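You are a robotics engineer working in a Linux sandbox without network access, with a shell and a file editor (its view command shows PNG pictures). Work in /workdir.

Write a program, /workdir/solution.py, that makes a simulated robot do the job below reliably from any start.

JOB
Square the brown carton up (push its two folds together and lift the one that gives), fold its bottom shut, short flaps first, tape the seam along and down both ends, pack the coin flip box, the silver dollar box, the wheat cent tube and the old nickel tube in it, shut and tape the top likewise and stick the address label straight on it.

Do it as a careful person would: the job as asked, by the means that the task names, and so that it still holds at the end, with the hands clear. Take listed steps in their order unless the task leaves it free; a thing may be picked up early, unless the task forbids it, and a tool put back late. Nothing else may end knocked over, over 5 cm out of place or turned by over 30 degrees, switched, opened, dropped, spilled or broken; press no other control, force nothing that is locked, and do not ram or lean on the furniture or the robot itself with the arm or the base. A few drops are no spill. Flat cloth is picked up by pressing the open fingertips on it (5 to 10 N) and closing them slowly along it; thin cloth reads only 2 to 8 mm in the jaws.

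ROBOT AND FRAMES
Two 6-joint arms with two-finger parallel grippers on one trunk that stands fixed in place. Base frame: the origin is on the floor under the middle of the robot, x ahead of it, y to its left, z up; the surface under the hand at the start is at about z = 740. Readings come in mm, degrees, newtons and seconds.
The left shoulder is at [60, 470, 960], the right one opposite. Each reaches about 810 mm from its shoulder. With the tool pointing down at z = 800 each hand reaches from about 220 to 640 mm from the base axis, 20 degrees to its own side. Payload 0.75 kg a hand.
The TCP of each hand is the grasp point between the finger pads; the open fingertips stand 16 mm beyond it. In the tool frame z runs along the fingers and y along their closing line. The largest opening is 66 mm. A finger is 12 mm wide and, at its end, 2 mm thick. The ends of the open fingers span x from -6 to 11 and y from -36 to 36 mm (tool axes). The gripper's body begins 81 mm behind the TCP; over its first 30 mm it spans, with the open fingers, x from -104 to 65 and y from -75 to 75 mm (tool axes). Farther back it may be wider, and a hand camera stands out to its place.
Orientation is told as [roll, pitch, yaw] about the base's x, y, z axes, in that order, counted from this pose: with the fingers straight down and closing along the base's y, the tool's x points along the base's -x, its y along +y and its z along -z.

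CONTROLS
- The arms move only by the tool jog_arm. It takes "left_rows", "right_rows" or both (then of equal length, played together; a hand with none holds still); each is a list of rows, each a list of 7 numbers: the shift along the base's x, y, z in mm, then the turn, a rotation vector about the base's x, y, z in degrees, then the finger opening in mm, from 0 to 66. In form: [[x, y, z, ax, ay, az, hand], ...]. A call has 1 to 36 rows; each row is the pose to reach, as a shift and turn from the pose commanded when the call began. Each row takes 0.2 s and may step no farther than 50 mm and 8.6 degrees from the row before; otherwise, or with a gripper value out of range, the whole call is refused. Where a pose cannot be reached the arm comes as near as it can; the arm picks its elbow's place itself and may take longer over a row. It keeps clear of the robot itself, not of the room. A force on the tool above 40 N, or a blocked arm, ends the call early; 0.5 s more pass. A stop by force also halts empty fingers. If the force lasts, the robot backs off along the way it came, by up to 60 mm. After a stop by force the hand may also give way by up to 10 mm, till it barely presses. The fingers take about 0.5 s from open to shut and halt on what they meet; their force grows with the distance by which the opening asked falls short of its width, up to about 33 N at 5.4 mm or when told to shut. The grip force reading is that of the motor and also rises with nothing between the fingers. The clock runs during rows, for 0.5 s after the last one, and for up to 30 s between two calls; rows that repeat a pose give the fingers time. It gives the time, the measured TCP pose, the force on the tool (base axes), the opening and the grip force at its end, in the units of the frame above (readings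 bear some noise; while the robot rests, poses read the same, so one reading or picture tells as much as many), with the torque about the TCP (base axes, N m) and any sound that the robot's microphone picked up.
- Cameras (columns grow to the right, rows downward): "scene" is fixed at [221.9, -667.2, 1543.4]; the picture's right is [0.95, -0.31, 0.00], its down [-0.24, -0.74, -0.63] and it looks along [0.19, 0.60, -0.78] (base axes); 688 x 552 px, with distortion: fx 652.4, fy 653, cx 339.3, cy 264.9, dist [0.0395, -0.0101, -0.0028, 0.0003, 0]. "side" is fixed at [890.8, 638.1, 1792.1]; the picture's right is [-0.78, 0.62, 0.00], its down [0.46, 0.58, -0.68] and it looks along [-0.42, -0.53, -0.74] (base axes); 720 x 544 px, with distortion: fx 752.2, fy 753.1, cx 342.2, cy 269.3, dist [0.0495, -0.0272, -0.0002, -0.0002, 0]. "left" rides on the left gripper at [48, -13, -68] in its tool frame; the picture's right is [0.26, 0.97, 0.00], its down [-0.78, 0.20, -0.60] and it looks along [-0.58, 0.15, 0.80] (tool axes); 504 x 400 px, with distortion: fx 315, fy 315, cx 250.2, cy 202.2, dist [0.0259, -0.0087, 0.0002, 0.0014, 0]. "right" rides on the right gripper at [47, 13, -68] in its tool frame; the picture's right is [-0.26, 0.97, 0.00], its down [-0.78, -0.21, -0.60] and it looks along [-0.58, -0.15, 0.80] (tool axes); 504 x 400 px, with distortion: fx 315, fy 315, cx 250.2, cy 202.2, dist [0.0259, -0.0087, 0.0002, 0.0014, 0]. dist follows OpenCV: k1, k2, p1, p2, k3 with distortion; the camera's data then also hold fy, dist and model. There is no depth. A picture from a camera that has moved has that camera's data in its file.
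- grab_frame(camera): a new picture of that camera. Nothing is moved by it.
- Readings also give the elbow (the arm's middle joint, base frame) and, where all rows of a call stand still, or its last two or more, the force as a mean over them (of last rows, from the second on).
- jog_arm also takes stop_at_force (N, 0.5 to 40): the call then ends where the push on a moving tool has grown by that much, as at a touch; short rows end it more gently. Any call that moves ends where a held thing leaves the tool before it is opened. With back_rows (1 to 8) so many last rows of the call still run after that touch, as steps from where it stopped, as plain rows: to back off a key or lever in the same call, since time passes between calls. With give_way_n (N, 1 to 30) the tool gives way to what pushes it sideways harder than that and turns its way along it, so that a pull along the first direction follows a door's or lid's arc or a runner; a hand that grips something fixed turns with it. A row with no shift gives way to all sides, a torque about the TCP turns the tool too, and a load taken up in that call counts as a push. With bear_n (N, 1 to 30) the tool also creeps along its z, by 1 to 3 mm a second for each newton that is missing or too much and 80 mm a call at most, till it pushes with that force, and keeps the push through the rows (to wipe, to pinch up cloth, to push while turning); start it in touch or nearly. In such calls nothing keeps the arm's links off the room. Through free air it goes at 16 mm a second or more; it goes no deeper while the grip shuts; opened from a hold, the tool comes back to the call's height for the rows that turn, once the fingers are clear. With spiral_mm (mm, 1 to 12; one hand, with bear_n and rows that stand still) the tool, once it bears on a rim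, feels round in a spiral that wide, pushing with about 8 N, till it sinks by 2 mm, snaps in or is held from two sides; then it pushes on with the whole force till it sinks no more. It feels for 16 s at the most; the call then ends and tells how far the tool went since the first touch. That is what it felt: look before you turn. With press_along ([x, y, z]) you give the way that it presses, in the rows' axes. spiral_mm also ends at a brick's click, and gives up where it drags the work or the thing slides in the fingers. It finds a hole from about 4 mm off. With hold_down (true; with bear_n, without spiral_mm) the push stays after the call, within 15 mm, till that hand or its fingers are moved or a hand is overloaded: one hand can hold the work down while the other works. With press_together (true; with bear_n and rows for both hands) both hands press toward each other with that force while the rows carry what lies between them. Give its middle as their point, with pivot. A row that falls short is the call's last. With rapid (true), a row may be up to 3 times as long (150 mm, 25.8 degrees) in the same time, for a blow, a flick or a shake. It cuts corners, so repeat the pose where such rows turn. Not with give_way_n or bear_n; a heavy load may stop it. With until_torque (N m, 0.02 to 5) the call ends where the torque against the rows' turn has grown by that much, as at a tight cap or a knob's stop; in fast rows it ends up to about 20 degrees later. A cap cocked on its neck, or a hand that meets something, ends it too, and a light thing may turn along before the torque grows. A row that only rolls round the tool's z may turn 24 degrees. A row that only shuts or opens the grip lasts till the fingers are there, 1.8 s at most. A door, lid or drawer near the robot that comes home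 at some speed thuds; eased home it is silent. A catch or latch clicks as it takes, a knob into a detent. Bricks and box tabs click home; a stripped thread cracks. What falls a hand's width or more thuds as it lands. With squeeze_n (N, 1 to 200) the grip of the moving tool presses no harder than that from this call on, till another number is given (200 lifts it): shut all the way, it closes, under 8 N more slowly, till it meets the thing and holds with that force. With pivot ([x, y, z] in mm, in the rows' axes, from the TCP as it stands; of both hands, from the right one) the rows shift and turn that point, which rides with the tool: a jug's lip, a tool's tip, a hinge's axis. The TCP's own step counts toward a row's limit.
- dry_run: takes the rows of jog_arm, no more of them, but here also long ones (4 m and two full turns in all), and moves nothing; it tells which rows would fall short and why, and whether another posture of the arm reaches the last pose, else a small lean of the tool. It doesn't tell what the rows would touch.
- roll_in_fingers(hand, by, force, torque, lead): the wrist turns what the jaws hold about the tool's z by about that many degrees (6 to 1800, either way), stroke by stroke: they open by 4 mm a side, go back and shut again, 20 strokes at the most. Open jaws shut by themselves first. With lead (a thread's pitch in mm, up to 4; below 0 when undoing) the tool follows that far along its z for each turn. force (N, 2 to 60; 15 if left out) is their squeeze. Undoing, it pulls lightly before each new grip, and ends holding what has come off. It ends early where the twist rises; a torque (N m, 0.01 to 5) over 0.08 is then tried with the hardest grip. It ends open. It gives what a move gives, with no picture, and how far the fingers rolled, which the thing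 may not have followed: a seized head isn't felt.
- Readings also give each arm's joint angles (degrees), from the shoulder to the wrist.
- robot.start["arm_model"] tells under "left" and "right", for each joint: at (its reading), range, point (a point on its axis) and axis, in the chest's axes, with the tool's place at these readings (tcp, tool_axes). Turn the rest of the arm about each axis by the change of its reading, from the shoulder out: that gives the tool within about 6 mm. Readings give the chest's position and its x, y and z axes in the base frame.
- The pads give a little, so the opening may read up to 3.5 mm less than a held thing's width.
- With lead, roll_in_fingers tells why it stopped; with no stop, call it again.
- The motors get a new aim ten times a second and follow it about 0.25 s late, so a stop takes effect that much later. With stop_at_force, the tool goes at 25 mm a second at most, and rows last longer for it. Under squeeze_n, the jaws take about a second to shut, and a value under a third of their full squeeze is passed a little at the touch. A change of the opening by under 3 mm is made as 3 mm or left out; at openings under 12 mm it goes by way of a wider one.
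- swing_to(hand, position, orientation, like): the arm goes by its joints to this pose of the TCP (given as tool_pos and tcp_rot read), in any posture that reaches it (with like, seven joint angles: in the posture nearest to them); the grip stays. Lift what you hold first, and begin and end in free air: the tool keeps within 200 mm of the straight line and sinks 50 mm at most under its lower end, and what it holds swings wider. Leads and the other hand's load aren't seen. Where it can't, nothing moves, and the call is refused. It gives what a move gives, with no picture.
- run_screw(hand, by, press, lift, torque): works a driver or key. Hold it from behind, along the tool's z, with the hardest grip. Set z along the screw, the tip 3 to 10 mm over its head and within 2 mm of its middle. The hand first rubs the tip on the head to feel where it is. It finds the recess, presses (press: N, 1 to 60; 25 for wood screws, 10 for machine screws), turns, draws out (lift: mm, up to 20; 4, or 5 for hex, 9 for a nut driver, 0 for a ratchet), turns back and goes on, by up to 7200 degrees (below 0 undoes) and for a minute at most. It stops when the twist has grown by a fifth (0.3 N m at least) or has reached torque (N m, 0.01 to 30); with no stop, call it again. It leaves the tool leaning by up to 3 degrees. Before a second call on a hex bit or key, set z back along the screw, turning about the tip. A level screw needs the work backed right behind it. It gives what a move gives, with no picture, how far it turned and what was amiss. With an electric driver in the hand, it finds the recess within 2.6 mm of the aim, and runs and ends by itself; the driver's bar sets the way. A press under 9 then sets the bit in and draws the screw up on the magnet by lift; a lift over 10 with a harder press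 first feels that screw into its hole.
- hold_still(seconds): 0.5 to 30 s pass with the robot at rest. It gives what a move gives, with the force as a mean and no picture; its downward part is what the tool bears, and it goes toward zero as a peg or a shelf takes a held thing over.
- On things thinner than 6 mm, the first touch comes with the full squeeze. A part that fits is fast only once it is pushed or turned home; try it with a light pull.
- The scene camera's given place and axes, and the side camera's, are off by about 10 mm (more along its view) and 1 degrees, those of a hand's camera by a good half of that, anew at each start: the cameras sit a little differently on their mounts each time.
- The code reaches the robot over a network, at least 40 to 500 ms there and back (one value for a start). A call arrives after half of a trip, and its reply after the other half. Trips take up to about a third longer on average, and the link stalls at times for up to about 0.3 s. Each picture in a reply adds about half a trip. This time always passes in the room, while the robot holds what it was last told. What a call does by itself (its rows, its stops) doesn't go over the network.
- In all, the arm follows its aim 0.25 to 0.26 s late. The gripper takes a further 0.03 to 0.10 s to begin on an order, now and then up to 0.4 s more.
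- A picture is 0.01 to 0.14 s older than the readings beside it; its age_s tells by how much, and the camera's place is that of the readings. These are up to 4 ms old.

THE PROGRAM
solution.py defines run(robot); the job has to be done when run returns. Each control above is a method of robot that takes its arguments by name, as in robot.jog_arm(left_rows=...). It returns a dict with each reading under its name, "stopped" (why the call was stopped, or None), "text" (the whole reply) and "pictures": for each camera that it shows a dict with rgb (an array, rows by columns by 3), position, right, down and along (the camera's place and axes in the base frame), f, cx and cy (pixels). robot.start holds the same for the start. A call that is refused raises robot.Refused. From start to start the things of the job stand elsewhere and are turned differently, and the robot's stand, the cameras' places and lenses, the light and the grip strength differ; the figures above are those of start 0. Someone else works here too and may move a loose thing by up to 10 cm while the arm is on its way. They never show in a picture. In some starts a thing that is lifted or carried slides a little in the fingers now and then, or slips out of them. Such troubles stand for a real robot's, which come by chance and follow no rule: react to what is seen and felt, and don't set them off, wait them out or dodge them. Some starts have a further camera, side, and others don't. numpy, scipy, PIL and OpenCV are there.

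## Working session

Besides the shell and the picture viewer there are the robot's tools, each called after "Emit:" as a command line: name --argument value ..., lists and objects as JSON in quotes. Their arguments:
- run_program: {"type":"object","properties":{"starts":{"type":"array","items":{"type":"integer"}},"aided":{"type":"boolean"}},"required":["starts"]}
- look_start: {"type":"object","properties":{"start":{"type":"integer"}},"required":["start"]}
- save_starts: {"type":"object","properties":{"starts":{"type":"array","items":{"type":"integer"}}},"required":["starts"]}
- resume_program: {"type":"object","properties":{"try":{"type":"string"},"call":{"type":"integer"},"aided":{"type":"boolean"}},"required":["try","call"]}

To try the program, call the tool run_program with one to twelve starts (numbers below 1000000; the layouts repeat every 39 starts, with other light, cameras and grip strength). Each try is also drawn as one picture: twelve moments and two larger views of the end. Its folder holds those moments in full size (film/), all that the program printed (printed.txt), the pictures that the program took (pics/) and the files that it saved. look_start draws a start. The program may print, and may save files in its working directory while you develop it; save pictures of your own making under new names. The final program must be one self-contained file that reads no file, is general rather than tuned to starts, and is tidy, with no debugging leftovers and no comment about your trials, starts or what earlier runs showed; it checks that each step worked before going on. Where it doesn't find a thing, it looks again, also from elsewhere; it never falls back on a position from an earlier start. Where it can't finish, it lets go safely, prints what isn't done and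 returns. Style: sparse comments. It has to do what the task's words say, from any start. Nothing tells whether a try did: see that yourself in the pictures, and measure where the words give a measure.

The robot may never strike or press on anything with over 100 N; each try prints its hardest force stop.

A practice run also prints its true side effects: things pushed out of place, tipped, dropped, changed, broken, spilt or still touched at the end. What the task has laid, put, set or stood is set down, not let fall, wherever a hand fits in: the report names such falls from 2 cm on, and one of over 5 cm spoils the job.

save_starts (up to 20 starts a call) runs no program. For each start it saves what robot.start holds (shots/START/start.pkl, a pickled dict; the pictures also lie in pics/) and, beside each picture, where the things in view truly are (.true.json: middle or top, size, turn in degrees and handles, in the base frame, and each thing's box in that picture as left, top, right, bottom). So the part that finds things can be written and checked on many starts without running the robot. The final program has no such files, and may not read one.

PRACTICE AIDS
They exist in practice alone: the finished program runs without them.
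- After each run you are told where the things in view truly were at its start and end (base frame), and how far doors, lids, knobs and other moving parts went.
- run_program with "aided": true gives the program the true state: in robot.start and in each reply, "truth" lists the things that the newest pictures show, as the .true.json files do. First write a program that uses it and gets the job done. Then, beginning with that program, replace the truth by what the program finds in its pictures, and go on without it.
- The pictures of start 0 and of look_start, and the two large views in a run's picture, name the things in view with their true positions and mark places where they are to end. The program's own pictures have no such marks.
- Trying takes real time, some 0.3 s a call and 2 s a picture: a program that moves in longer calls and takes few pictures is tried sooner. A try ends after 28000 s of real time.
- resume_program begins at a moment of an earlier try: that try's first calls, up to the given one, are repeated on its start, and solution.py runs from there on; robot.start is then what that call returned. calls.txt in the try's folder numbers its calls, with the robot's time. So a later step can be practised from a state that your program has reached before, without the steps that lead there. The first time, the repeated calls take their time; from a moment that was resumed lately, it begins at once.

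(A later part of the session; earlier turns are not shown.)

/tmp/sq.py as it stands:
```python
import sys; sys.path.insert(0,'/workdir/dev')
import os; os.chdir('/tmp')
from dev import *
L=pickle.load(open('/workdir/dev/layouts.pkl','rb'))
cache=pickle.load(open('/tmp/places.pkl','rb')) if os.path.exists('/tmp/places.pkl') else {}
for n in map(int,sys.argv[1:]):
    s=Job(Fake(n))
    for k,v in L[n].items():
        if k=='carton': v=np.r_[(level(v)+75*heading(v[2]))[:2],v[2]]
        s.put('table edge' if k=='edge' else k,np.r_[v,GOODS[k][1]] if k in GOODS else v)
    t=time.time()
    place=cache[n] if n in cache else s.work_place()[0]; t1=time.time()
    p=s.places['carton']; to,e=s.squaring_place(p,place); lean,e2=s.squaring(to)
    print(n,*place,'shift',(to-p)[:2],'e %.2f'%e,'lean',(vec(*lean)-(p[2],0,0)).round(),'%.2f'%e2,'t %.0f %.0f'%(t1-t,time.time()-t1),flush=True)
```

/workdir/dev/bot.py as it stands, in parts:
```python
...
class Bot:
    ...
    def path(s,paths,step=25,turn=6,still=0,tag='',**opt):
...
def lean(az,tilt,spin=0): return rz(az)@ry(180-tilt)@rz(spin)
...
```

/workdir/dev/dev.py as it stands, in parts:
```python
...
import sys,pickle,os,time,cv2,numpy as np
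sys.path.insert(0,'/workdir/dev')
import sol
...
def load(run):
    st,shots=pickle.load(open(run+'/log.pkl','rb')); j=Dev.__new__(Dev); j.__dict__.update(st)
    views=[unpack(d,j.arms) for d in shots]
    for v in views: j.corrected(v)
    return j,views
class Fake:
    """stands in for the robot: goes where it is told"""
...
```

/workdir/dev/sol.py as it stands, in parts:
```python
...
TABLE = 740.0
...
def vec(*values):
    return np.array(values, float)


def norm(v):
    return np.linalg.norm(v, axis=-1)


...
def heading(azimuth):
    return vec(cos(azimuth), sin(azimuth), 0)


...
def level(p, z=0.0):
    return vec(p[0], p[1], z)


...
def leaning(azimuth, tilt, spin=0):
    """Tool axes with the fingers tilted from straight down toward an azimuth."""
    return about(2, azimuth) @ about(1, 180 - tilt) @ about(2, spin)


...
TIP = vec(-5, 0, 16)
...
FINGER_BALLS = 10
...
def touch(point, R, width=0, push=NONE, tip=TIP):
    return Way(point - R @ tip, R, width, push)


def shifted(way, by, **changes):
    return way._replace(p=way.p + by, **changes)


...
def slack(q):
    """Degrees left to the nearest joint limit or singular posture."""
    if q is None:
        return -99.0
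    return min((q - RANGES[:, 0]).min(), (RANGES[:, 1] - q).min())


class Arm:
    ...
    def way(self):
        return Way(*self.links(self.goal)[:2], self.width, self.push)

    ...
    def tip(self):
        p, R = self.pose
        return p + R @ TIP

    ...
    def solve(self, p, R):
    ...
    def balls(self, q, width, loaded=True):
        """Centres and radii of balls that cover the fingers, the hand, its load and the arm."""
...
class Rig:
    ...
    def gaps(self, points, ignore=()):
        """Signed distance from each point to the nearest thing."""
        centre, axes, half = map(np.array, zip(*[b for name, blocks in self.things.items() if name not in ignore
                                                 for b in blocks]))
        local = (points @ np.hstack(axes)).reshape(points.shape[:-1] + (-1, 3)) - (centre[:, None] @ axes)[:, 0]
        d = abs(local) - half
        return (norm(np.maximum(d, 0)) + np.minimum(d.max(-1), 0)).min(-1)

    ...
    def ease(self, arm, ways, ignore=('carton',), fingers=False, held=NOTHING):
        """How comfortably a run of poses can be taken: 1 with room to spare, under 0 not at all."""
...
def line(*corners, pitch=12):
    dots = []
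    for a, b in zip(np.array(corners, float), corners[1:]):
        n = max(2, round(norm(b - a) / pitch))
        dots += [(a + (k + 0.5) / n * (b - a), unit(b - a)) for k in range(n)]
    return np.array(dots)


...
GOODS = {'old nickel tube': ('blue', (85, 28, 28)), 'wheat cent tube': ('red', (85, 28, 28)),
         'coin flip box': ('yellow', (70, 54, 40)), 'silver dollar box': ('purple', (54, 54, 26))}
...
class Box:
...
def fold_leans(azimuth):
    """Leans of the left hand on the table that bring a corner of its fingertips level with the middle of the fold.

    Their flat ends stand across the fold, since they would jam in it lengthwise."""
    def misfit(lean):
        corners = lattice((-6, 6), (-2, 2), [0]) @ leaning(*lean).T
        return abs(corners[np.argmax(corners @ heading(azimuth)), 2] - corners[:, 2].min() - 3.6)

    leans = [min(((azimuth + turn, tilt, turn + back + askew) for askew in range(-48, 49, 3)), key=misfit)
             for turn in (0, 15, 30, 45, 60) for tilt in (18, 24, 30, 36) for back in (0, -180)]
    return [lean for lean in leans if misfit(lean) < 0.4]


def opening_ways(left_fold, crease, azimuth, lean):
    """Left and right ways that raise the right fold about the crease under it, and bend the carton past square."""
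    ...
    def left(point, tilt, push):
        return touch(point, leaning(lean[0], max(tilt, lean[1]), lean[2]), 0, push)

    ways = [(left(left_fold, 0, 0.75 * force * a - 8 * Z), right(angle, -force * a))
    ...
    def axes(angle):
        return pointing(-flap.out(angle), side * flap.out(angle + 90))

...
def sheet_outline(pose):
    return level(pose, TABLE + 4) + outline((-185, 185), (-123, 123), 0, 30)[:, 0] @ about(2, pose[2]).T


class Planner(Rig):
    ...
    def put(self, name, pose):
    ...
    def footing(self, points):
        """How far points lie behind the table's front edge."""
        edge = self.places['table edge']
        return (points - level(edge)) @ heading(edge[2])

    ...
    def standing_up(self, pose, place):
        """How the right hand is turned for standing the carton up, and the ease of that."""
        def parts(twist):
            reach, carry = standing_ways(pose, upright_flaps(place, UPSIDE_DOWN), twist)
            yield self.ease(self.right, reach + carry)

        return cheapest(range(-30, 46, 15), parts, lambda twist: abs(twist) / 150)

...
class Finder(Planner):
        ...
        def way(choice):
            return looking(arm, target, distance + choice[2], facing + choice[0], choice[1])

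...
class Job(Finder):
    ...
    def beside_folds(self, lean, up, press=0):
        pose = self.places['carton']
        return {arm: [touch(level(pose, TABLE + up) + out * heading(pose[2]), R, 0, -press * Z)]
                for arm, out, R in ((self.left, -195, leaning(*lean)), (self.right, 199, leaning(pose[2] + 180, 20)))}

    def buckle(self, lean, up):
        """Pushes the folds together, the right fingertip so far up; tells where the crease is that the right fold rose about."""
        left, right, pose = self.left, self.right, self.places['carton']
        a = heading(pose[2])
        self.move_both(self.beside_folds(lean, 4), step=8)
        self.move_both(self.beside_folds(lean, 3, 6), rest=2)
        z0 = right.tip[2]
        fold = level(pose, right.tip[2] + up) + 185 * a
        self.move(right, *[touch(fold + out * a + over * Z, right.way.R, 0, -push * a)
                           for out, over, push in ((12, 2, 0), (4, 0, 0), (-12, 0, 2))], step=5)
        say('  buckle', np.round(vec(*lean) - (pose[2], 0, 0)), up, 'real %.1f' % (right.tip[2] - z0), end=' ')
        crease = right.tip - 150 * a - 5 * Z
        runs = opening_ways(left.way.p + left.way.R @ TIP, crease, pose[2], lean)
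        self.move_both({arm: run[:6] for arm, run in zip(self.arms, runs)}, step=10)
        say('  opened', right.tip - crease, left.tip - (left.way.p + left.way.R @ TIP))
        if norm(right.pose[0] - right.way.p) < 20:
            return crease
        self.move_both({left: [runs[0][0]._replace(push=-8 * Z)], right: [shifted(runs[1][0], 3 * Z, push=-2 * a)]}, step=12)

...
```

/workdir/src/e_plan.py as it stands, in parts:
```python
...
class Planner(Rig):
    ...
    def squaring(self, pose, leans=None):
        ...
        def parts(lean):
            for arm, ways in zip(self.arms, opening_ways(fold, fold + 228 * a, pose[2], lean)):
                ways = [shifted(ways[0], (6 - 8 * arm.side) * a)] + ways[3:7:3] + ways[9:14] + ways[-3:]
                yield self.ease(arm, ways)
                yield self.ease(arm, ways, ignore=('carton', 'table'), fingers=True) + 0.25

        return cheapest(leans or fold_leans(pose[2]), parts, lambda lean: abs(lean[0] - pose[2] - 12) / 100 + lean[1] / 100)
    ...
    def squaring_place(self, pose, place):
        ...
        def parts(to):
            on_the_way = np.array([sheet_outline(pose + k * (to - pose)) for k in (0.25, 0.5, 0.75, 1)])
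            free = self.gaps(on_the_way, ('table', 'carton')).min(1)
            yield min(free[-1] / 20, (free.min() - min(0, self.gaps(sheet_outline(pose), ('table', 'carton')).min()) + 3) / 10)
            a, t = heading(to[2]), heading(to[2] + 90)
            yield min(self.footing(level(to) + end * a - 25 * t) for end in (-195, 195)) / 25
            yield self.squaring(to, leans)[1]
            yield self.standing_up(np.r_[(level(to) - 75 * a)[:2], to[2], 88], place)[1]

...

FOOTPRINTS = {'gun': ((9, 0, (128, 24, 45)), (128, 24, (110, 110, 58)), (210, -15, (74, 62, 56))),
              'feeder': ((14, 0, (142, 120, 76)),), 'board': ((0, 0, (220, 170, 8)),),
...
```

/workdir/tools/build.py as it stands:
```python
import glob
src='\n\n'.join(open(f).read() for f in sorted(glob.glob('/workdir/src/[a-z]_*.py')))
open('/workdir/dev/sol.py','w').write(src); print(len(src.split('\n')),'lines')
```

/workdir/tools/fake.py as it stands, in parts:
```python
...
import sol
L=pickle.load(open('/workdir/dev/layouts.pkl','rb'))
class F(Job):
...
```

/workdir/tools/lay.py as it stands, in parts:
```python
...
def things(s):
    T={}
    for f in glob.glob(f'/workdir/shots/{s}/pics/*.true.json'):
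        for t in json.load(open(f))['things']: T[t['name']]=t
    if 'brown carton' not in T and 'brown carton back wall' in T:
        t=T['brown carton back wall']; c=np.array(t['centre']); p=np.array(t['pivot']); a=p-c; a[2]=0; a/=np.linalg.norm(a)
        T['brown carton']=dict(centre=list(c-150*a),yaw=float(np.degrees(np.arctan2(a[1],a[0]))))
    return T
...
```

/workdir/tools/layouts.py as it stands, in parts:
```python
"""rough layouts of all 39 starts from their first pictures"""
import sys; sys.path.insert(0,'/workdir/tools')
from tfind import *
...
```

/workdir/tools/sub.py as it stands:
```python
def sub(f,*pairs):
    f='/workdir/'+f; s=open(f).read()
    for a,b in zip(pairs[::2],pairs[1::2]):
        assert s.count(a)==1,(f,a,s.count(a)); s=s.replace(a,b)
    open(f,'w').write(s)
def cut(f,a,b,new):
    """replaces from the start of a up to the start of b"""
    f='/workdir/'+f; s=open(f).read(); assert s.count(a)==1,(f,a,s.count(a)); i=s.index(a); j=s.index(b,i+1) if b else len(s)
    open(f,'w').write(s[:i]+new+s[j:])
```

```bash
cd /workdir; grep -n "\.tip\b" src/*.py dev/*.py | grep -v "dev/sol.py" | head -20; python3 - <<'E'
import sys; sys.path.insert(0,'/workdir/tools')
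from sub import *
sub('src/d_ways.py',"""    leans = [min(((azimuth + turn, tilt, turn + back + askew) for askew in range(-48, 49, 3)), key=misfit)
             for turn in (0, 15, 30, 45, 60) for tilt in (18, 24, 30, 36) for back in (0, -180)]""",
"""    leans = [min(((azimuth + turn, tilt, turn + back + askew) for askew in range(-48, 49, 3)), key=misfit)
             for back, most in ((0, 30), (-180, 45)) for turn in range(0, most + 1, 15) for tilt in (18, 24, 30, 36)]""",
"""        return touch(point, leaning(lean[0], max(tilt, lean[1]), lean[2]), 0, push)
""","""        R = leaning(lean[0], max(tilt, lean[1]), lean[2])
        return touch(point, R, 0, push, leading_tip(R))
""")
sub('src/a_base.py',"""def shifted(way""","""def leading_tip(R):
    \"\"\"The higher corner of the shut fingers' end, which goes ahead when they lean.\"\"\"
    return vec(1 + 6 * np.sign(R[2, 0]), 0, 16)


def shifted(way""","return p + R @ TIP","return p + R @ leading_tip(R)")
sub('src/g_job.py',"R, 0, -press * Z)]","R, 0, -press * Z, leading_tip(R))]",
"runs = opening_ways(left.way.p + left.way.R @ TIP, crease","runs = opening_ways(left.way.p + left.way.R @ leading_tip(left.way.R), crease",
"left.tip - (left.way.p + left.way.R @ TIP))","left.tip - (left.way.p + left.way.R @ leading_tip(left.way.R)))")
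E
python3 tools/build.py; (python3 /tmp/sq.py $(seq 0 19) > /tmp/sqa.txt &  python3 /tmp/sq.py $(seq 20 38) > /tmp/sqb.txt; wait); cat /tmp/sqa.txt /tmp/sqb.txt
```

```text
src/g_job.py:125:        z0 = right.tip[2]
src/g_job.py:126:        fold = level(pose, right.tip[2] + up) + 185 * a
src/g_job.py:129:        say('  buckle', np.round(vec(*lean) - (pose[2], 0, 0)), up, 'real %.1f' % (right.tip[2] - z0), end=' ')
src/g_job.py:130:        crease = right.tip - 150 * a - 5 * Z
src/g_job.py:133:        say('  opened', right.tip - crease, left.tip - (left.way.p + left.way.R @ TIP))
src/g_job.py:155:        runs = opening_ways(self.left.tip, crease, azimuth, lean)
dev/openx.py:18:                s=f"yaw {c['yaw']} tilt {c['tilt']} shear {sh} crease {cr} Ltip-fold {(j.left.tip-lf)@M} Rtip-fold {(j.right.tip-rf)@M}"
dev/x1.py:12:    fold=level(pose,right.tip[2]+dz+12*(sin(20)-sin(rt)))+185*a
dev/x1.py:14:    crease=right.tip-150*a-5*Z; L=left.way; l0=left.tip
dev/x1.py:22:        gone=(right.pose[0]-right.way.p)@a-(left.tip-l0)@a
dev/x1.py:23:        o+=[f'{f}:{gone:.1f}/{(left.tip-l0)@a:.1f}/{vec(*s.last["right_contact_force"])@a:.0f}']
2335 lines
0 428.0 -156.0 127.0 shift [0. 0.] e 0.74 lean [30. 24. 63.] 0.74 t 0 0
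1 443.0 -186.0 127.0 shift [-105.   30.] e 0.40 lean [  45.   30. -105.] 0.40 t 0 7
2 443.0 -186.0 127.0 shift [30. 45.] e -0.28 lean [30. 18. 42.] -0.28 t 0 37
3 428.0 -186.0 127.0 shift [-75.  30.] e 0.00 lean [  45.   18. -165.] 0.00 t 0 5
4 428.0 -156.0 127.0 shift [-15. -30.] e 0.50 lean [  0.  18. -42.] 0.50 t 0 8
5 428.0 -156.0 127.0 shift [0. 0.] e 0.42 lean [30. 24. 63.] 0.42 t 0 8
6 428.0 -156.0 127.0 shift [0. 0.] e 0.84 lean [  45.   18. -165.] 0.84 t 0 0
7 428.0 -171.0 122.0 shift [0. 0.] e 0.58 lean [  45.   36. -102.] 0.58 t 0 0
8 428.0 -156.0 127.0 shift [-75. -15.] e 0.17 lean [  45.   18. -165.] 0.17 t 0 9
9 428.0 -171.0 127.0 shift [ 60. 180.] e -0.20 lean [  30.   36. -102.] 0.63 t 0 32
10 428.0 -156.0 127.0 shift [-60.  30.] e 0.15 lean [  30.   30. -105.] 0.15 t 0 14
11 428.0 -141.0 132.0 shift [0. 0.] e 0.39 lean [  0.  18. -42.] 0.39 t 0 3
12 443.0 -171.0 127.0 shift [-90. -45.] e 0.62 lean [  45.   30. -105.] 0.62 t 0 10
13 428.0 -156.0 127.0 shift [0. 0.] e 0.02 lean [  45.   18. -165.] 0.02 t 0 6
14 428.0 -156.0 127.0 shift [0. 0.] e 0.85 lean [15. 18. 42.] 0.85 t 0 0
15 428.0 -156.0 127.0 shift [15. 15.] e 0.84 lean [  15.   24. -117.] 0.84 t 0 3
16 443.0 -171.0 127.0 shift [-45.  30.] e 0.65 lean [  45.   30. -105.] 0.65 t 0 7
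17 368.0 -186.0 117.0 shift [ 30. -30.] e 0.62 lean [30. 30. 75.] 0.62 t 0 5
18 443.0 -171.0 127.0 shift [-75.  30.] e 0.35 lean [  15.   18. -138.] 0.35 t 0 11
19 428.0 -156.0 127.0 shift [0. 0.] e 0.76 lean [30. 36. 78.] 0.76 t 0 0
20 428.0 -141.0 132.0 shift [-30. -45.] e 0.36 lean [30. 24. 63.] 0.36 t 0 6
21 428.0 -156.0 127.0 shift [-30.  15.] e 0.98 lean [  45.   36. -102.] 0.98 t 0 1
22 443.0 -156.0 127.0 shift [-15.  45.] e 0.62 lean [  0.  18. -42.] 0.62 t 0 9
23 428.0 -156.0 127.0 shift [-75.  15.] e 0.89 lean [  45.   36. -102.] 0.89 t 0 4
24 428.0 -171.0 122.0 shift [-30. -15.] e 0.32 lean [15. 18. 42.] 0.32 t 0 9
25 428.0 -171.0 117.0 shift [  0. -15.] e 0.53 lean [  0.  18. -42.] 0.53 t 0 3
26 443.0 -171.0 127.0 shift [-75.  30.] e 0.95 lean [30. 36. 78.] 1.00 t 0 4
27 428.0 -156.0 127.0 shift [-15.  15.] e 0.62 lean [30. 18. 42.] 0.62 t 0 3
28 428.0 -156.0 127.0 shift [0. 0.] e 0.61 lean [30. 18. 42.] 1.00 t 0 0
29 428.0 -156.0 127.0 shift [0. 0.] e 0.64 lean [15. 18. 42.] 0.64 t 0 0
30 428.0 -156.0 127.0 shift [0. 0.] e 0.59 lean [  45.   36. -102.] 0.59 t 0 0
31 428.0 -156.0 127.0 shift [  0. -60.] e 0.86 lean [15. 18. 42.] 0.86 t 0 4
32 428.0 -156.0 127.0 shift [-15.  15.] e 0.61 lean [  45.   24. -138.] 0.61 t 0 4
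33 428.0 -156.0 127.0 shift [-75. -15.] e 0.75 lean [  45.   18. -165.] 0.84 t 0 6
34 428.0 -141.0 127.0 shift [-30.  15.] e 0.25 lean [  15.   24. -117.] 0.25 t 0 7
35 428.0 -156.0 127.0 shift [-30.  90.] e 0.78 lean [  15.   18. -138.] 0.78 t 0 9
36 428.0 -156.0 127.0 shift [-45. -30.] e 0.95 lean [15. 18. 42.] 0.95 t 0 4
37 428.0 -156.0 127.0 shift [15.  0.] e 0.72 lean [  45.   18. -165.] 0.84 t 0 5
38 428.0 -141.0 127.0 shift [-45.  75.] e 0.44 lean [  0.  18. -42.] 0.44 t 0 11
```

```bash
cd /workdir; cat > /tmp/sq2.py <<'E'
import sys; sys.path.insert(0,'/workdir/dev')
import os; os.chdir('/tmp')
from dev import *
L=pickle.load(open('/workdir/dev/layouts.pkl','rb'))
cache=pickle.load(open('/tmp/places.pkl','rb'))
def why(s,arm,ways,ignore,fingers):
    P=[arm.solve(w.p,w.R) for w in ways]
    sl=[slack(q) for q in P]
    if min(sl)<0: return f'slack {np.round(sl)}'
    P=np.array(P)
    c,r=arm.balls(P,0)
    out={}
    for n in s.things:
        if n in ignore: continue
        g=(s.gaps(c,[m for m in s.things if m!=n])-r)[:,0 if fingers else FINGER_BALLS:-5]
        if g.min()<20: out[n]=(round(g.min()),np.unravel_index(g.argmin(),g.shape)[0],np.unravel_index(g.argmin(),g.shape)[1]+(0 if fingers else FINGER_BALLS))
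    i=np.argmin(sl)
    return f'slack {min(sl):.0f} at {i} q {P[i].round()} elbow {P[:,2].min():.0f} room {out}'
for n,dx,dy,*lean in eval(sys.argv[1]):
    s=Job(Fake(n))
    for k,v in L[n].items():
        if k=='carton': v=np.r_[(level(v)+75*heading(v[2]))[:2],v[2]]
        s.put('table edge' if k=='edge' else k,np.r_[v,GOODS[k][1]] if k in GOODS else v)
    p=s.places['carton']; to=p+(dx,dy,0); place=cache[n]
    print('==',n,'carton',p.round(),'to',to.round(), {k:v[:3].round() for k,v in s.places.items() if k in('gun','feeder','leaflet','board','table edge')})
    otw = np.array([sheet_outline(p + k * (to - p)) for k in (0.25, 0.5, 0.75, 1)])
    free = s.gaps(otw, ('table', 'carton')).min(1); print(' free',free.round(),'now',s.gaps(sheet_outline(p), ('table', 'carton')).min().round())
    a, t = heading(to[2]), heading(to[2] + 90)
    print(' footing',[s.footing(level(to) + end * a - 25 * t).round() for end in (-195, 195)], 'stand',s.standing_up(np.r_[(level(to) - 75 * a)[:2], to[2], 88], place))
    lean=(lean[0]+p[2],lean[1],lean[2]); fold = level(to, TABLE + 3) - 193 * a
    for arm, ways in zip(s.arms, opening_ways(fold, fold + 228 * a, to[2], lean)):
        ways = [shifted(ways[0], (6 - 8 * arm.side) * a)] + ways[3:7:3] + ways[9:14] + ways[-3:]
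        print(' ',arm.name,why(s,arm,ways,('carton',),False)); print('    f',why(s,arm,ways,('carton','table'),True))
E
python3 /tmp/sq2.py "[(2,30,45,30,18,42),(3,-75,30,45,18,-165),(8,-75,-15,45,18,-165),(9,60,180,30,36,-102),(10,-60,30,30,30,-105),(13,0,0,45,18,-165)]" 2>&1 | sed 's/np.int64//g; s/np.float64//g; s/array//g' | tr -s ' '
```

```text
== 2 carton [ 430. -283. -92.] to [ 460. -238. -92.] {'gun': ([ 345., -588., 17.]), 'feeder': ([543., 27., 15.]), 'leaflet': ([ 759., -161., 0.]), 'board': ([387., 80., 93.]), 'table edge': ([216., 0., 0.])}
 free [ 7. 16. 20. 11.] now -1.0
 footing [(226.0), (211.0)] stand (0, (0.9454312026432149))
 left slack 4 at 1 q [-50. 66. 39. -4. 57. 56.] elbow 39 room {'feeder': (8, (0), (11)), 'old nickel tube': (12, (8), (17)), 'wheat cent tube': (16, (8), (10))}
 f slack 4 at 1 q [-50. 66. 39. -4. 57. 56.] elbow 39 room {'feeder': (2, (0), (9)), 'board': (0, (9), (0)), 'old nickel tube': (12, (8), (17)), 'wheat cent tube': (0, (8), (2))}
 right slack 38 at 0 q [ -6. 31. 110. 29. 44. -116.] elbow 89 room {'gun': (11, (0), (10))}
 f slack 38 at 0 q [ -6. 31. 110. 29. 44. -116.] elbow 89 room {'gun': (-11, (0), (4))}
== 3 carton [ 450. -284. -110.] to [ 375. -254. -110.] {'gun': ([ 370., -638., 29.]), 'feeder': ([517., 36., 12.]), 'leaflet': ([ 611., -362., 0.]), 'board': ([359., 83., 86.]), 'table edge': ([212., 0., -1.])}
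 free [ 4. 19. 24. 18.] now -10.0
 footing [(207.0), (77.0)] stand (0, (0.7334951321145923))
 left slack 2 at 1 q [ -54. 68. 36. -4. 59. -152.] elbow 36 room {'feeder': (2, (8), (12)), 'old nickel tube': (0, (8), (24)), 'wheat cent tube': (19, (8), (11)), 'silver dollar box': (11, (9), (23))}
 f slack 2 at 1 q [ -54. 68. 36. -4. 59. -152.] elbow 36 room {'feeder': (2, (8), (12)), 'board': (11, (9), (6)), 'old nickel tube': (0, (8), (24)), 'wheat cent tube': (5, (8), (8)), 'silver dollar box': (11, (9), (23))}
 right slack 18 at 0 q [ -11. 14. 148. 54. 24. -132.] elbow 111 room {}
 f slack 18 at 0 q [ -11. 14. 148. 54. 24. -132.] elbow 111 room {}
== 8 carton [ 468. -181. -85.] to [ 393. -196. -85.] {'gun': ([ 368., -476., 4.]), 'feeder': ([526., 208., -9.]), 'leaflet': ([ 643., -186., 13.]), 'board': ([358., 168., 81.]), 'table edge': ([226., 0., 0.])}
 free [21. 19. 17. 15.] now 23.0
 footing [(124.0), (156.0)] stand (30, (0.2821635632388336))
 left slack 5 at 0 q [-58. 46. 81. 9. 36. 170.] elbow 80 room {'wheat cent tube': (15, (8), (23))}
 f slack 5 at 0 q [-58. 46. 81. 9. 36. 170.] elbow 80 room {'wheat cent tube': (7, (9), (3))}
 right slack 34 at 0 q [ -0. 27. 119. 31. 40. -120.] elbow 97 room {'gun': (13, (0), (10))}
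 f slack 34 at 0 q [ -0. 27. 119. 31. 40. -120.] elbow 97 room {'gun': (-2, (0), (4))}
== 9 carton [ 416. -232. -93.] to [476. -52. -93.] {'gun': ([ 377., -519., 10.]), 'feeder': ([566., 143., -15.]), 'leaflet': ([ 660., -217., 6.]), 'board': ([361., 61., 2.]), 'table edge': ([231., 0., 1.])}
 free [-4. -4. -4. -4.] now -4.0
 footing [(233.0), (206.0)] stand (0, (0.9570010297988574))
 left slack 14 at 1 q [-30. 40. 100. -68. 20. -7.] elbow 97 room {'feeder': (20, (1), (10))}
 f slack 14 at 1 q [-30. 40. 100. -68. 20. -7.] elbow 97 room {'feeder': (8, (3), (0)), 'board': (8, (1), (6)), 'coin flip box': (19, (1), (4))}
 right slack 18 at 5 q [ 43. 51. 38. -4. 95. -44.] elbow 38 room {}
 f slack 18 at 5 q [ 43. 51. 38. -4. 95. -44.] elbow 38 room {}
== 10 carton [ 479. -165. -88.] to [ 419. -135. -88.] {'gun': ([ 344., -474., -9.]), 'feeder': ([519., 214., -14.]), 'leaflet': ([ 635., -214., 0.]), 'board': ([344., 232., -78.]), 'table edge': ([218., 0., -0.])}
 free [39. 52. 65. 64.] now 26.0
 footing [(168.0), (184.0)] stand (0, (0.9454312026432206))
 left slack 1 at 8 q [-46. 38. 105. -95. 7. -1.] elbow 95 room {'feeder': (8, (1), (24)), 'coin flip box': (7, (9), (11)), 'silver dollar box': (9, (8), (16))}
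 f slack 1 at 8 q [-46. 38. 105. -95. 7. -1.] elbow 95 room {'feeder': (8, (1), (24)), 'coin flip box': (1, (9), (8)), 'silver dollar box': (9, (8), (16))}
 right slack 32 at 0 q [ 9. 29. 115. 33. 38. -109.] elbow 81 room {'gun': (18, (0), (26))}
 f slack 32 at 0 q [ 9. 29. 115. 33. 38. -109.] elbow 81 room {'gun': (16, (0), (4))}
== 13 carton [ 406. -212. -108.] to [ 406. -212. -108.] {'gun': ([ 389., -566., 8.]), 'feeder': ([517., 120., -7.]), 'leaflet': ([ 623., -236., 11.]), 'board': ([357., 129., -99.]), 'table edge': ([200., 0., 1.])}
 free [18. 18. 18. 18.] now 18.0
 footing [(242.0), (118.0)] stand (0, (0.9454312026432206))
 left slack 7 at 5 q [-48. 43. 83. -61. 13. -94.] elbow 50 room {'feeder': (0, (9), (13)), 'old nickel tube': (2, (8), (24)), 'coin flip box': (2, (8), (24))}
 f slack 7 at 5 q [-48. 43. 83. -61. 13. -94.] elbow 50 room {'feeder': (0, (9), (13)), 'old nickel tube': (2, (8), (24)), 'coin flip box': (2, (8), (24))}
 right slack 18 at 0 q [ -1. 18. 140. 50. 24. -119.] elbow 99 room {}
 f slack 18 at 0 q [ -1. 18. 140. 50. 24. -119.] elbow 99 room {}
```

```bash
cd /workdir; cat > /tmp/sq3.py <<'E'
import sys; sys.path.insert(0,'/workdir/dev')
import os; os.chdir('/tmp')
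from dev import *
L=pickle.load(open('/workdir/dev/layouts.pkl','rb'))
cache=pickle.load(open('/tmp/places.pkl','rb'))
ims=[]
for n in map(int,sys.argv[1:]):
    s=Job(Fake(n))
    for k,v in L[n].items():
        if k=='carton': v=np.r_[(level(v)+75*heading(v[2]))[:2],v[2]]
        s.put('table edge' if k=='edge' else k,np.r_[v,GOODS[k][1]] if k in GOODS else v)
    im=np.full((420,700,3),255,np.uint8)
    def px(p): return (int(350-(p[1]+180)*.6),int(420-(p[0]-120)*.6))
    for k,bs in s.things.items():
        if k in('table','room'): continue
        for b in bs:
            c=[b.centre+b.axes@(b.half*vec(i,j,-1)) for i,j in((1,1),(1,-1),(-1,-1),(-1,1))]
            cv2.polylines(im,[np.array([px(p) for p in c])],True,(0,0,255) if k=='carton' else (0,0,0))
        cv2.putText(im,k[:6],px(bs[0].centre),0,.4,(255,0,0))
    e=s.places['table edge']; cv2.line(im,px(level(e)+500*heading(e[2]+90)),px(level(e)-900*heading(e[2]+90)),(0,150,0))
    cv2.putText(im,str(n),(10,20),0,.7,(0,0,0)); ims.append(im)
cv2.imwrite('/workdir/v/a.png',np.vstack([np.hstack(ims[i:i+2]) for i in range(0,len(ims),2)]))
E
python3 /tmp/sq3.py 2 3 8 9 10 13
```

```text
(no output)
```

View /workdir/v/a.png

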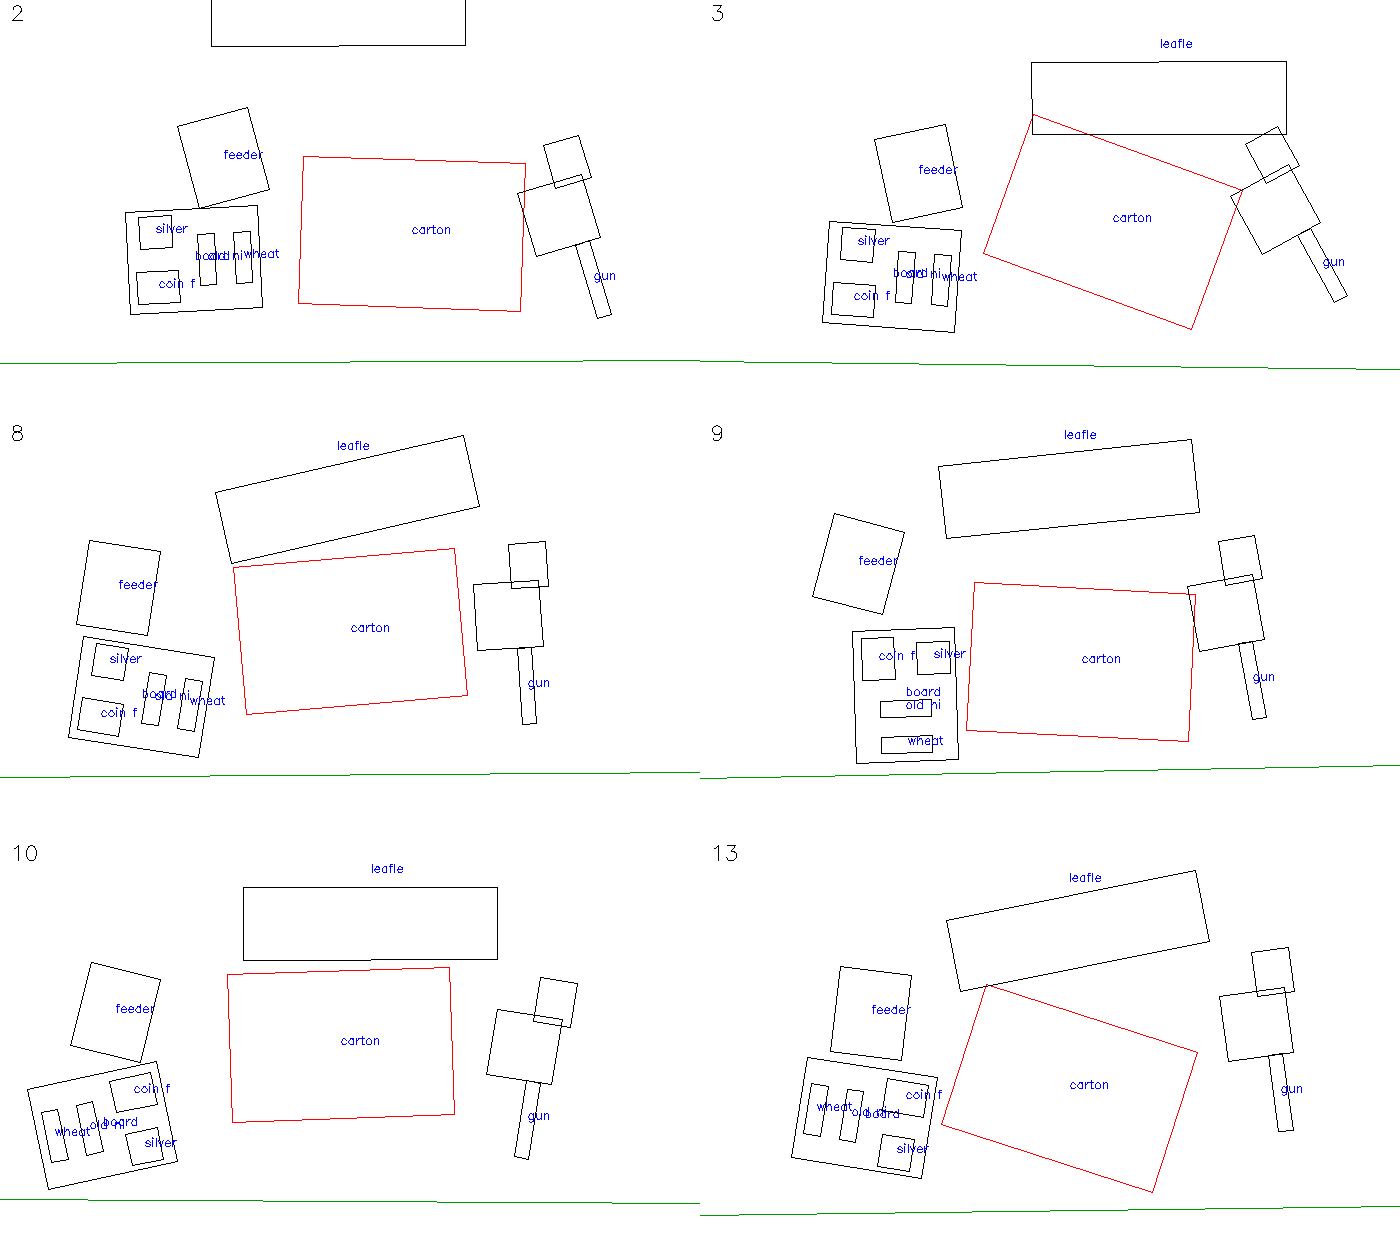

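```bash
cd /workdir; python3 - <<'E'
import sys; sys.path.insert(0,'/workdir/tools')
from sub import *
sub('src/e_plan.py',"(128, 24, (110, 110, 58)), ","(128, 24, (110, 72, 58)), (128, 24, (72, 110, 58)), ",
"yield min(free[-1] / 20, (free","yield min(free[-1] / 20, free[-1] / 2, (free")
E
python3 tools/build.py; (python3 /tmp/sq.py 2 3 8 > /tmp/sqa.txt &  python3 /tmp/sq.py 9 10 13 34 > /tmp/sqb.txt; wait); cat /tmp/sqa.txt /tmp/sqb.txt
```

```text
2335 lines
2 443.0 -186.0 127.0 shift [-45.  15.] e 0.00 lean [15. 18. 42.] 0.00 t 0 9
3 428.0 -186.0 127.0 shift [-75.  30.] e 0.00 lean [  45.   18. -165.] 0.00 t 0 4
8 428.0 -156.0 127.0 shift [-75. -15.] e 0.17 lean [  45.   18. -165.] 0.17 t 0 7
9 428.0 -171.0 127.0 shift [30. 15.] e -0.46 lean [15. 18. 42.] -0.46 t 0 6
10 428.0 -156.0 127.0 shift [-60.  30.] e 0.15 lean [  30.   30. -105.] 0.15 t 0 15
13 428.0 -156.0 127.0 shift [-30. -90.] e 0.34 lean [  45.   36. -102.] 0.34 t 0 5
34 428.0 -141.0 127.0 shift [-30.  15.] e 0.25 lean [  15.   24. -117.] 0.25 t 0 7
```

```bash
cd /workdir; python3 /tmp/sq2.py "[(2,-45,15,15,18,42),(9,30,15,15,18,42),(9,0,0,15,18,42),(9,-30,0,0,18,-42),(9,-15,-15,0,18,-42)]" 2>&1 | sed 's/np.int64//g; s/np.float64//g; s/array//g' | tr -s ' '; ls shots | tr '\n' ' '
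```

```text
== 2 carton [ 430. -283. -92.] to [ 385. -268. -92.] {'gun': ([ 345., -588., 17.]), 'feeder': ([543., 27., 15.]), 'leaflet': ([ 759., -161., 0.]), 'board': ([387., 80., 93.]), 'table edge': ([216., 0., 0.])}
 free [ 6. 3. 9. 11.] now -1.0
 footing [(151.0), (136.0)] stand (30, (0.07687944662012569))
 left slack 9 at 1 q [-56. 61. 49. -8. 53. 67.] elbow 49 room {'old nickel tube': (13, (8), (26)), 'wheat cent tube': (16, (8), (10))}
 f slack 9 at 1 q [-56. 61. 49. -8. 53. 67.] elbow 49 room {'board': (10, (9), (1)), 'old nickel tube': (13, (8), (26)), 'wheat cent tube': (-4, (9), (2))}
 right slack 32 at 0 q [ -13. 24. 127. 32. 38. -128.] elbow 109 room {'gun': (13, (0), (10))}
 f slack 32 at 0 q [ -13. 24. 127. 32. 38. -128.] elbow 109 room {'gun': (-5, (0), (4))}
== 9 carton [ 416. -232. -93.] to [ 446. -217. -93.] {'gun': ([ 377., -519., 10.]), 'feeder': ([566., 143., -15.]), 'leaflet': ([ 660., -217., 6.]), 'board': ([361., 61., 2.]), 'table edge': ([231., 0., 1.])}
 free [-4. 4. 6. 2.] now -4.0
 footing [(200.0), (173.0)] stand (0, (0.9454312026432149))
 left slack 9 at 1 q [-48. 61. 49. -11. 54. 77.] elbow 49 room {'feeder': (16, (9), (26)), 'coin flip box': (-1, (8), (17)), 'silver dollar box': (18, (8), (10))}
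 f slack 9 at 1 q [-48. 61. 49. -11. 54. 77.] elbow 49 room {'feeder': (16, (9), (26)), 'board': (-8, (0), (0)), 'coin flip box': (-1, (8), (17)), 'silver dollar box': (-14, (8), (2))}
 right slack 34 at 0 q [ -3. 29. 115. 31. 40. -115.] elbow 89 room {'gun': (11, (0), (10))}
 f slack 34 at 0 q [ -3. 29. 115. 31. 40. -115.] elbow 89 room {'gun': (-11, (0), (4))}
== 9 carton [ 416. -232. -93.] to [ 416. -232. -93.] {'gun': ([ 377., -519., 10.]), 'feeder': ([566., 143., -15.]), 'leaflet': ([ 660., -217., 6.]), 'board': ([361., 61., 2.]), 'table edge': ([231., 0., 1.])}
 free [-4. -4. -4. -4.] now -4.0
 footing [(170.0), (143.0)] stand (0, (0.9454312026432092))
 left slack 11 at 1 q [-51. 59. 54. -10. 52. 74.] elbow 54 room {'old nickel tube': (15, (8), (17)), 'coin flip box': (2, (8), (26)), 'silver dollar box': (18, (8), (10))}
 f slack 11 at 1 q [-51. 59. 54. -10. 52. 74.] elbow 54 room {'board': (0, (9), (0)), 'old nickel tube': (15, (8), (17)), 'coin flip box': (2, (8), (26)), 'silver dollar box': (-18, (9), (1))}
 right slack 32 at 0 q [ -6. 26. 122. 33. 38. -120.] elbow 98 room {'gun': (19, (0), (10))}
 f slack 32 at 0 q [ -6. 26. 122. 33. 38. -120.] elbow 98 room {'gun': (10, (0), (2))}
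== 9 carton [ 416. -232. -93.] to [ 386. -232. -93.] {'gun': ([ 377., -519., 10.]), 'feeder': ([566., 143., -15.]), 'leaflet': ([ 660., -217., 6.]), 'board': ([361., 61., 2.]), 'table edge': ([231., 0., 1.])}
 free [-4. -4. -4. -2.] now -4.0
 footing [(140.0), (113.0)] stand (30, (0.14477669505135538))
 left slack 14 at 1 q [-53. 56. 60. -15. 51. 6.] elbow 60 room {'coin flip box': (2, (8), (21)), 'silver dollar box': (18, (8), (11))}
 f slack 14 at 1 q [-53. 56. 60. -15. 51. 6.] elbow 60 room {'board': (0, (9), (5)), 'old nickel tube': (15, (8), (4)), 'coin flip box': (2, (8), (21)), 'silver dollar box': (-14, (8), (7))}
 right slack 29 at 0 q [ -7. 23. 129. 35. 35. -124.] elbow 105 room {}
 f slack 29 at 0 q [ -7. 23. 129. 35. 35. -124.] elbow 105 room {'gun': (20, (0), (4))}
== 9 carton [ 416. -232. -93.] to [ 401. -247. -93.] {'gun': ([ 377., -519., 10.]), 'feeder': ([566., 143., -15.]), 'leaflet': ([ 660., -217., 6.]), 'board': ([361., 61., 2.]), 'table edge': ([231., 0., 1.])}
 free [-4. -4. -4. -4.] now -4.0
 footing [(154.0), (127.0)] stand (0, (0.57363236555355))
 left slack 8 at 1 q [-52. 62. 49. -14. 57. 5.] elbow 49 room {'coin flip box': (5, (9), (21)), 'silver dollar box': (15, (8), (21))}
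 f slack 8 at 1 q [-52. 62. 49. -14. 57. 5.] elbow 49 room {'board': (5, (9), (5)), 'coin flip box': (5, (9), (21)), 'silver dollar box': (-11, (9), (7))}
 right slack 31 at 0 q [ -9. 24. 125. 33. 37. -124.] elbow 104 room {}
 f slack 31 at 0 q [ -9. 24. 125. 33. 37. -124.] elbow 104 room {'gun': (7, (0), (4))}
0 1 10 11 12 13 14 15 16 17 18 19 2 20 21 22 23 24 25 26 27 28 29 3 30 31 32 33 34 35 36 37 38 4 5 6 7 8 9 
```

```bash
cd /workdir; python3 - <<'E'
import sys; sys.path.insert(0,'/workdir/tools')
from sub import *
sub('src/e_plan.py',"""                yield self.ease(arm, ways, ignore=('carton', 'table'), fingers=True) + 0.25
""","""                yield self.ease(arm, ways[:-3], ignore=('carton', 'table'), fingers=True) + 0.25
                yield self.ease(arm, ways[-3:], ignore=('carton', 'table'), fingers=True) / 2 + 0.5
""",
"""            on_the_way = np.array([sheet_outline(pose + k * (to - pose)) for k in (0.25, 0.5, 0.75, 1)])
            free = self.gaps(on_the_way, ('table', 'carton')).min(1)
            yield min(free[-1] / 20, free[-1] / 2, (free.min() - min(0, self.gaps(sheet_outline(pose), ('table', 'carton')).min()) + 3) / 10)
""","""            on_the_way = np.array([sheet_outline(pose + k * (to - pose)) for k in np.linspace(0, 1, 5)])
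            free = self.gaps(on_the_way, ('table', 'carton')).min(1)
            if norm(to - pose):
                yield min(free[-1] / 20, free[-1] / 2, (free.min() - min(0, free[0]) + 3) / 10)
""")
E
python3 tools/build.py; (python3 /tmp/sq.py $(seq 0 19) > /tmp/sqa.txt &  python3 /tmp/sq.py $(seq 20 38) > /tmp/sqb.txt; wait); cat /tmp/sqa.txt /tmp/sqb.txt | cut -d' ' -f1,5- | tr -s ' '
```

```text
2337 lines
0 shift [0. 0.] e 0.74 lean [30. 24. 63.] 0.74 t 0 0
1 shift [-105. 30.] e 0.40 lean [ 45. 30. -105.] 0.40 t 0 7
2 shift [-45. 30.] e 0.08 lean [ 15. 18. -138.] 0.17 t 0 9
3 shift [-75. 30.] e 0.00 lean [ 45. 18. -165.] 0.00 t 0 4
4 shift [-15. -30.] e 0.53 lean [ 0. 18. -42.] 0.53 t 0 9
5 shift [0. 0.] e 0.42 lean [30. 24. 63.] 0.42 t 0 3
6 shift [0. 0.] e 0.93 lean [ 45. 18. -165.] 0.93 t 0 0
7 shift [0. 0.] e 0.58 lean [ 45. 36. -102.] 0.58 t 0 0
8 shift [-75. 15.] e 0.16 lean [ 15. 18. -138.] 0.16 t 0 8
9 shift [0. 0.] e -0.26 lean [30. 18. 42.] -0.26 t 0 5
10 shift [-60. 30.] e 0.15 lean [ 30. 30. -105.] 0.15 t 0 15
11 shift [0. 0.] e 0.39 lean [ 0. 18. -42.] 0.39 t 0 2
12 shift [-105. -30.] e 0.67 lean [ 30. 24. -117.] 0.67 t 0 11
13 shift [-30. -90.] e 0.34 lean [ 45. 36. -102.] 0.34 t 0 5
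14 shift [0. 0.] e 0.85 lean [15. 18. 42.] 0.85 t 0 0
15 shift [15. 15.] e 0.84 lean [ 0. 18. -42.] 0.84 t 0 2
16 shift [-45. 30.] e 0.70 lean [ 45. 30. -105.] 0.70 t 0 6
17 shift [ 30. -30.] e 0.62 lean [30. 30. 75.] 0.62 t 0 5
18 shift [-60. 45.] e 0.49 lean [ 15. 18. -138.] 0.49 t 0 9
19 shift [0. 0.] e 0.76 lean [30. 36. 78.] 0.76 t 0 0
20 shift [-30. -60.] e 0.46 lean [30. 18. 42.] 0.46 t 0 6
21 shift [-30. 15.] e 0.98 lean [ 45. 36. -102.] 0.98 t 0 1
22 shift [-15. 45.] e 0.62 lean [ 0. 18. -42.] 0.62 t 0 10
23 shift [-75. 15.] e 0.89 lean [ 45. 36. -102.] 0.89 t 0 4
24 shift [0. 0.] e 0.50 lean [15. 18. 42.] 0.50 t 0 0
25 shift [ 0. -15.] e 0.53 lean [ 0. 18. -42.] 0.53 t 0 3
26 shift [-75. 30.] e 0.95 lean [30. 36. 78.] 1.00 t 0 5
27 shift [0. 0.] e 0.56 lean [30. 18. 42.] 0.56 t 0 0
28 shift [0. 0.] e 0.61 lean [30. 18. 42.] 1.00 t 0 0
29 shift [0. 0.] e 0.64 lean [15. 18. 42.] 0.64 t 0 0
30 shift [0. 0.] e 0.59 lean [ 45. 36. -102.] 0.59 t 0 0
31 shift [ 0. -60.] e 0.86 lean [15. 18. 42.] 0.86 t 0 5
32 shift [-15. 15.] e 0.61 lean [ 45. 24. -138.] 0.61 t 0 4
33 shift [-75. -15.] e 0.75 lean [ 45. 18. -165.] 0.84 t 0 6
34 shift [-45. 15.] e 0.50 lean [15. 18. 42.] 0.50 t 0 7
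35 shift [-15. 90.] e 0.30 lean [ 0. 18. -42.] 0.84 t 0 7
36 shift [-45. -30.] e 0.95 lean [15. 18. 42.] 0.95 t 0 4
37 shift [15. 0.] e 0.72 lean [ 45. 18. -165.] 0.84 t 0 6
38 shift [-45. 75.] e 0.30 lean [ 0. 18. -42.] 0.50 t 0 9
```

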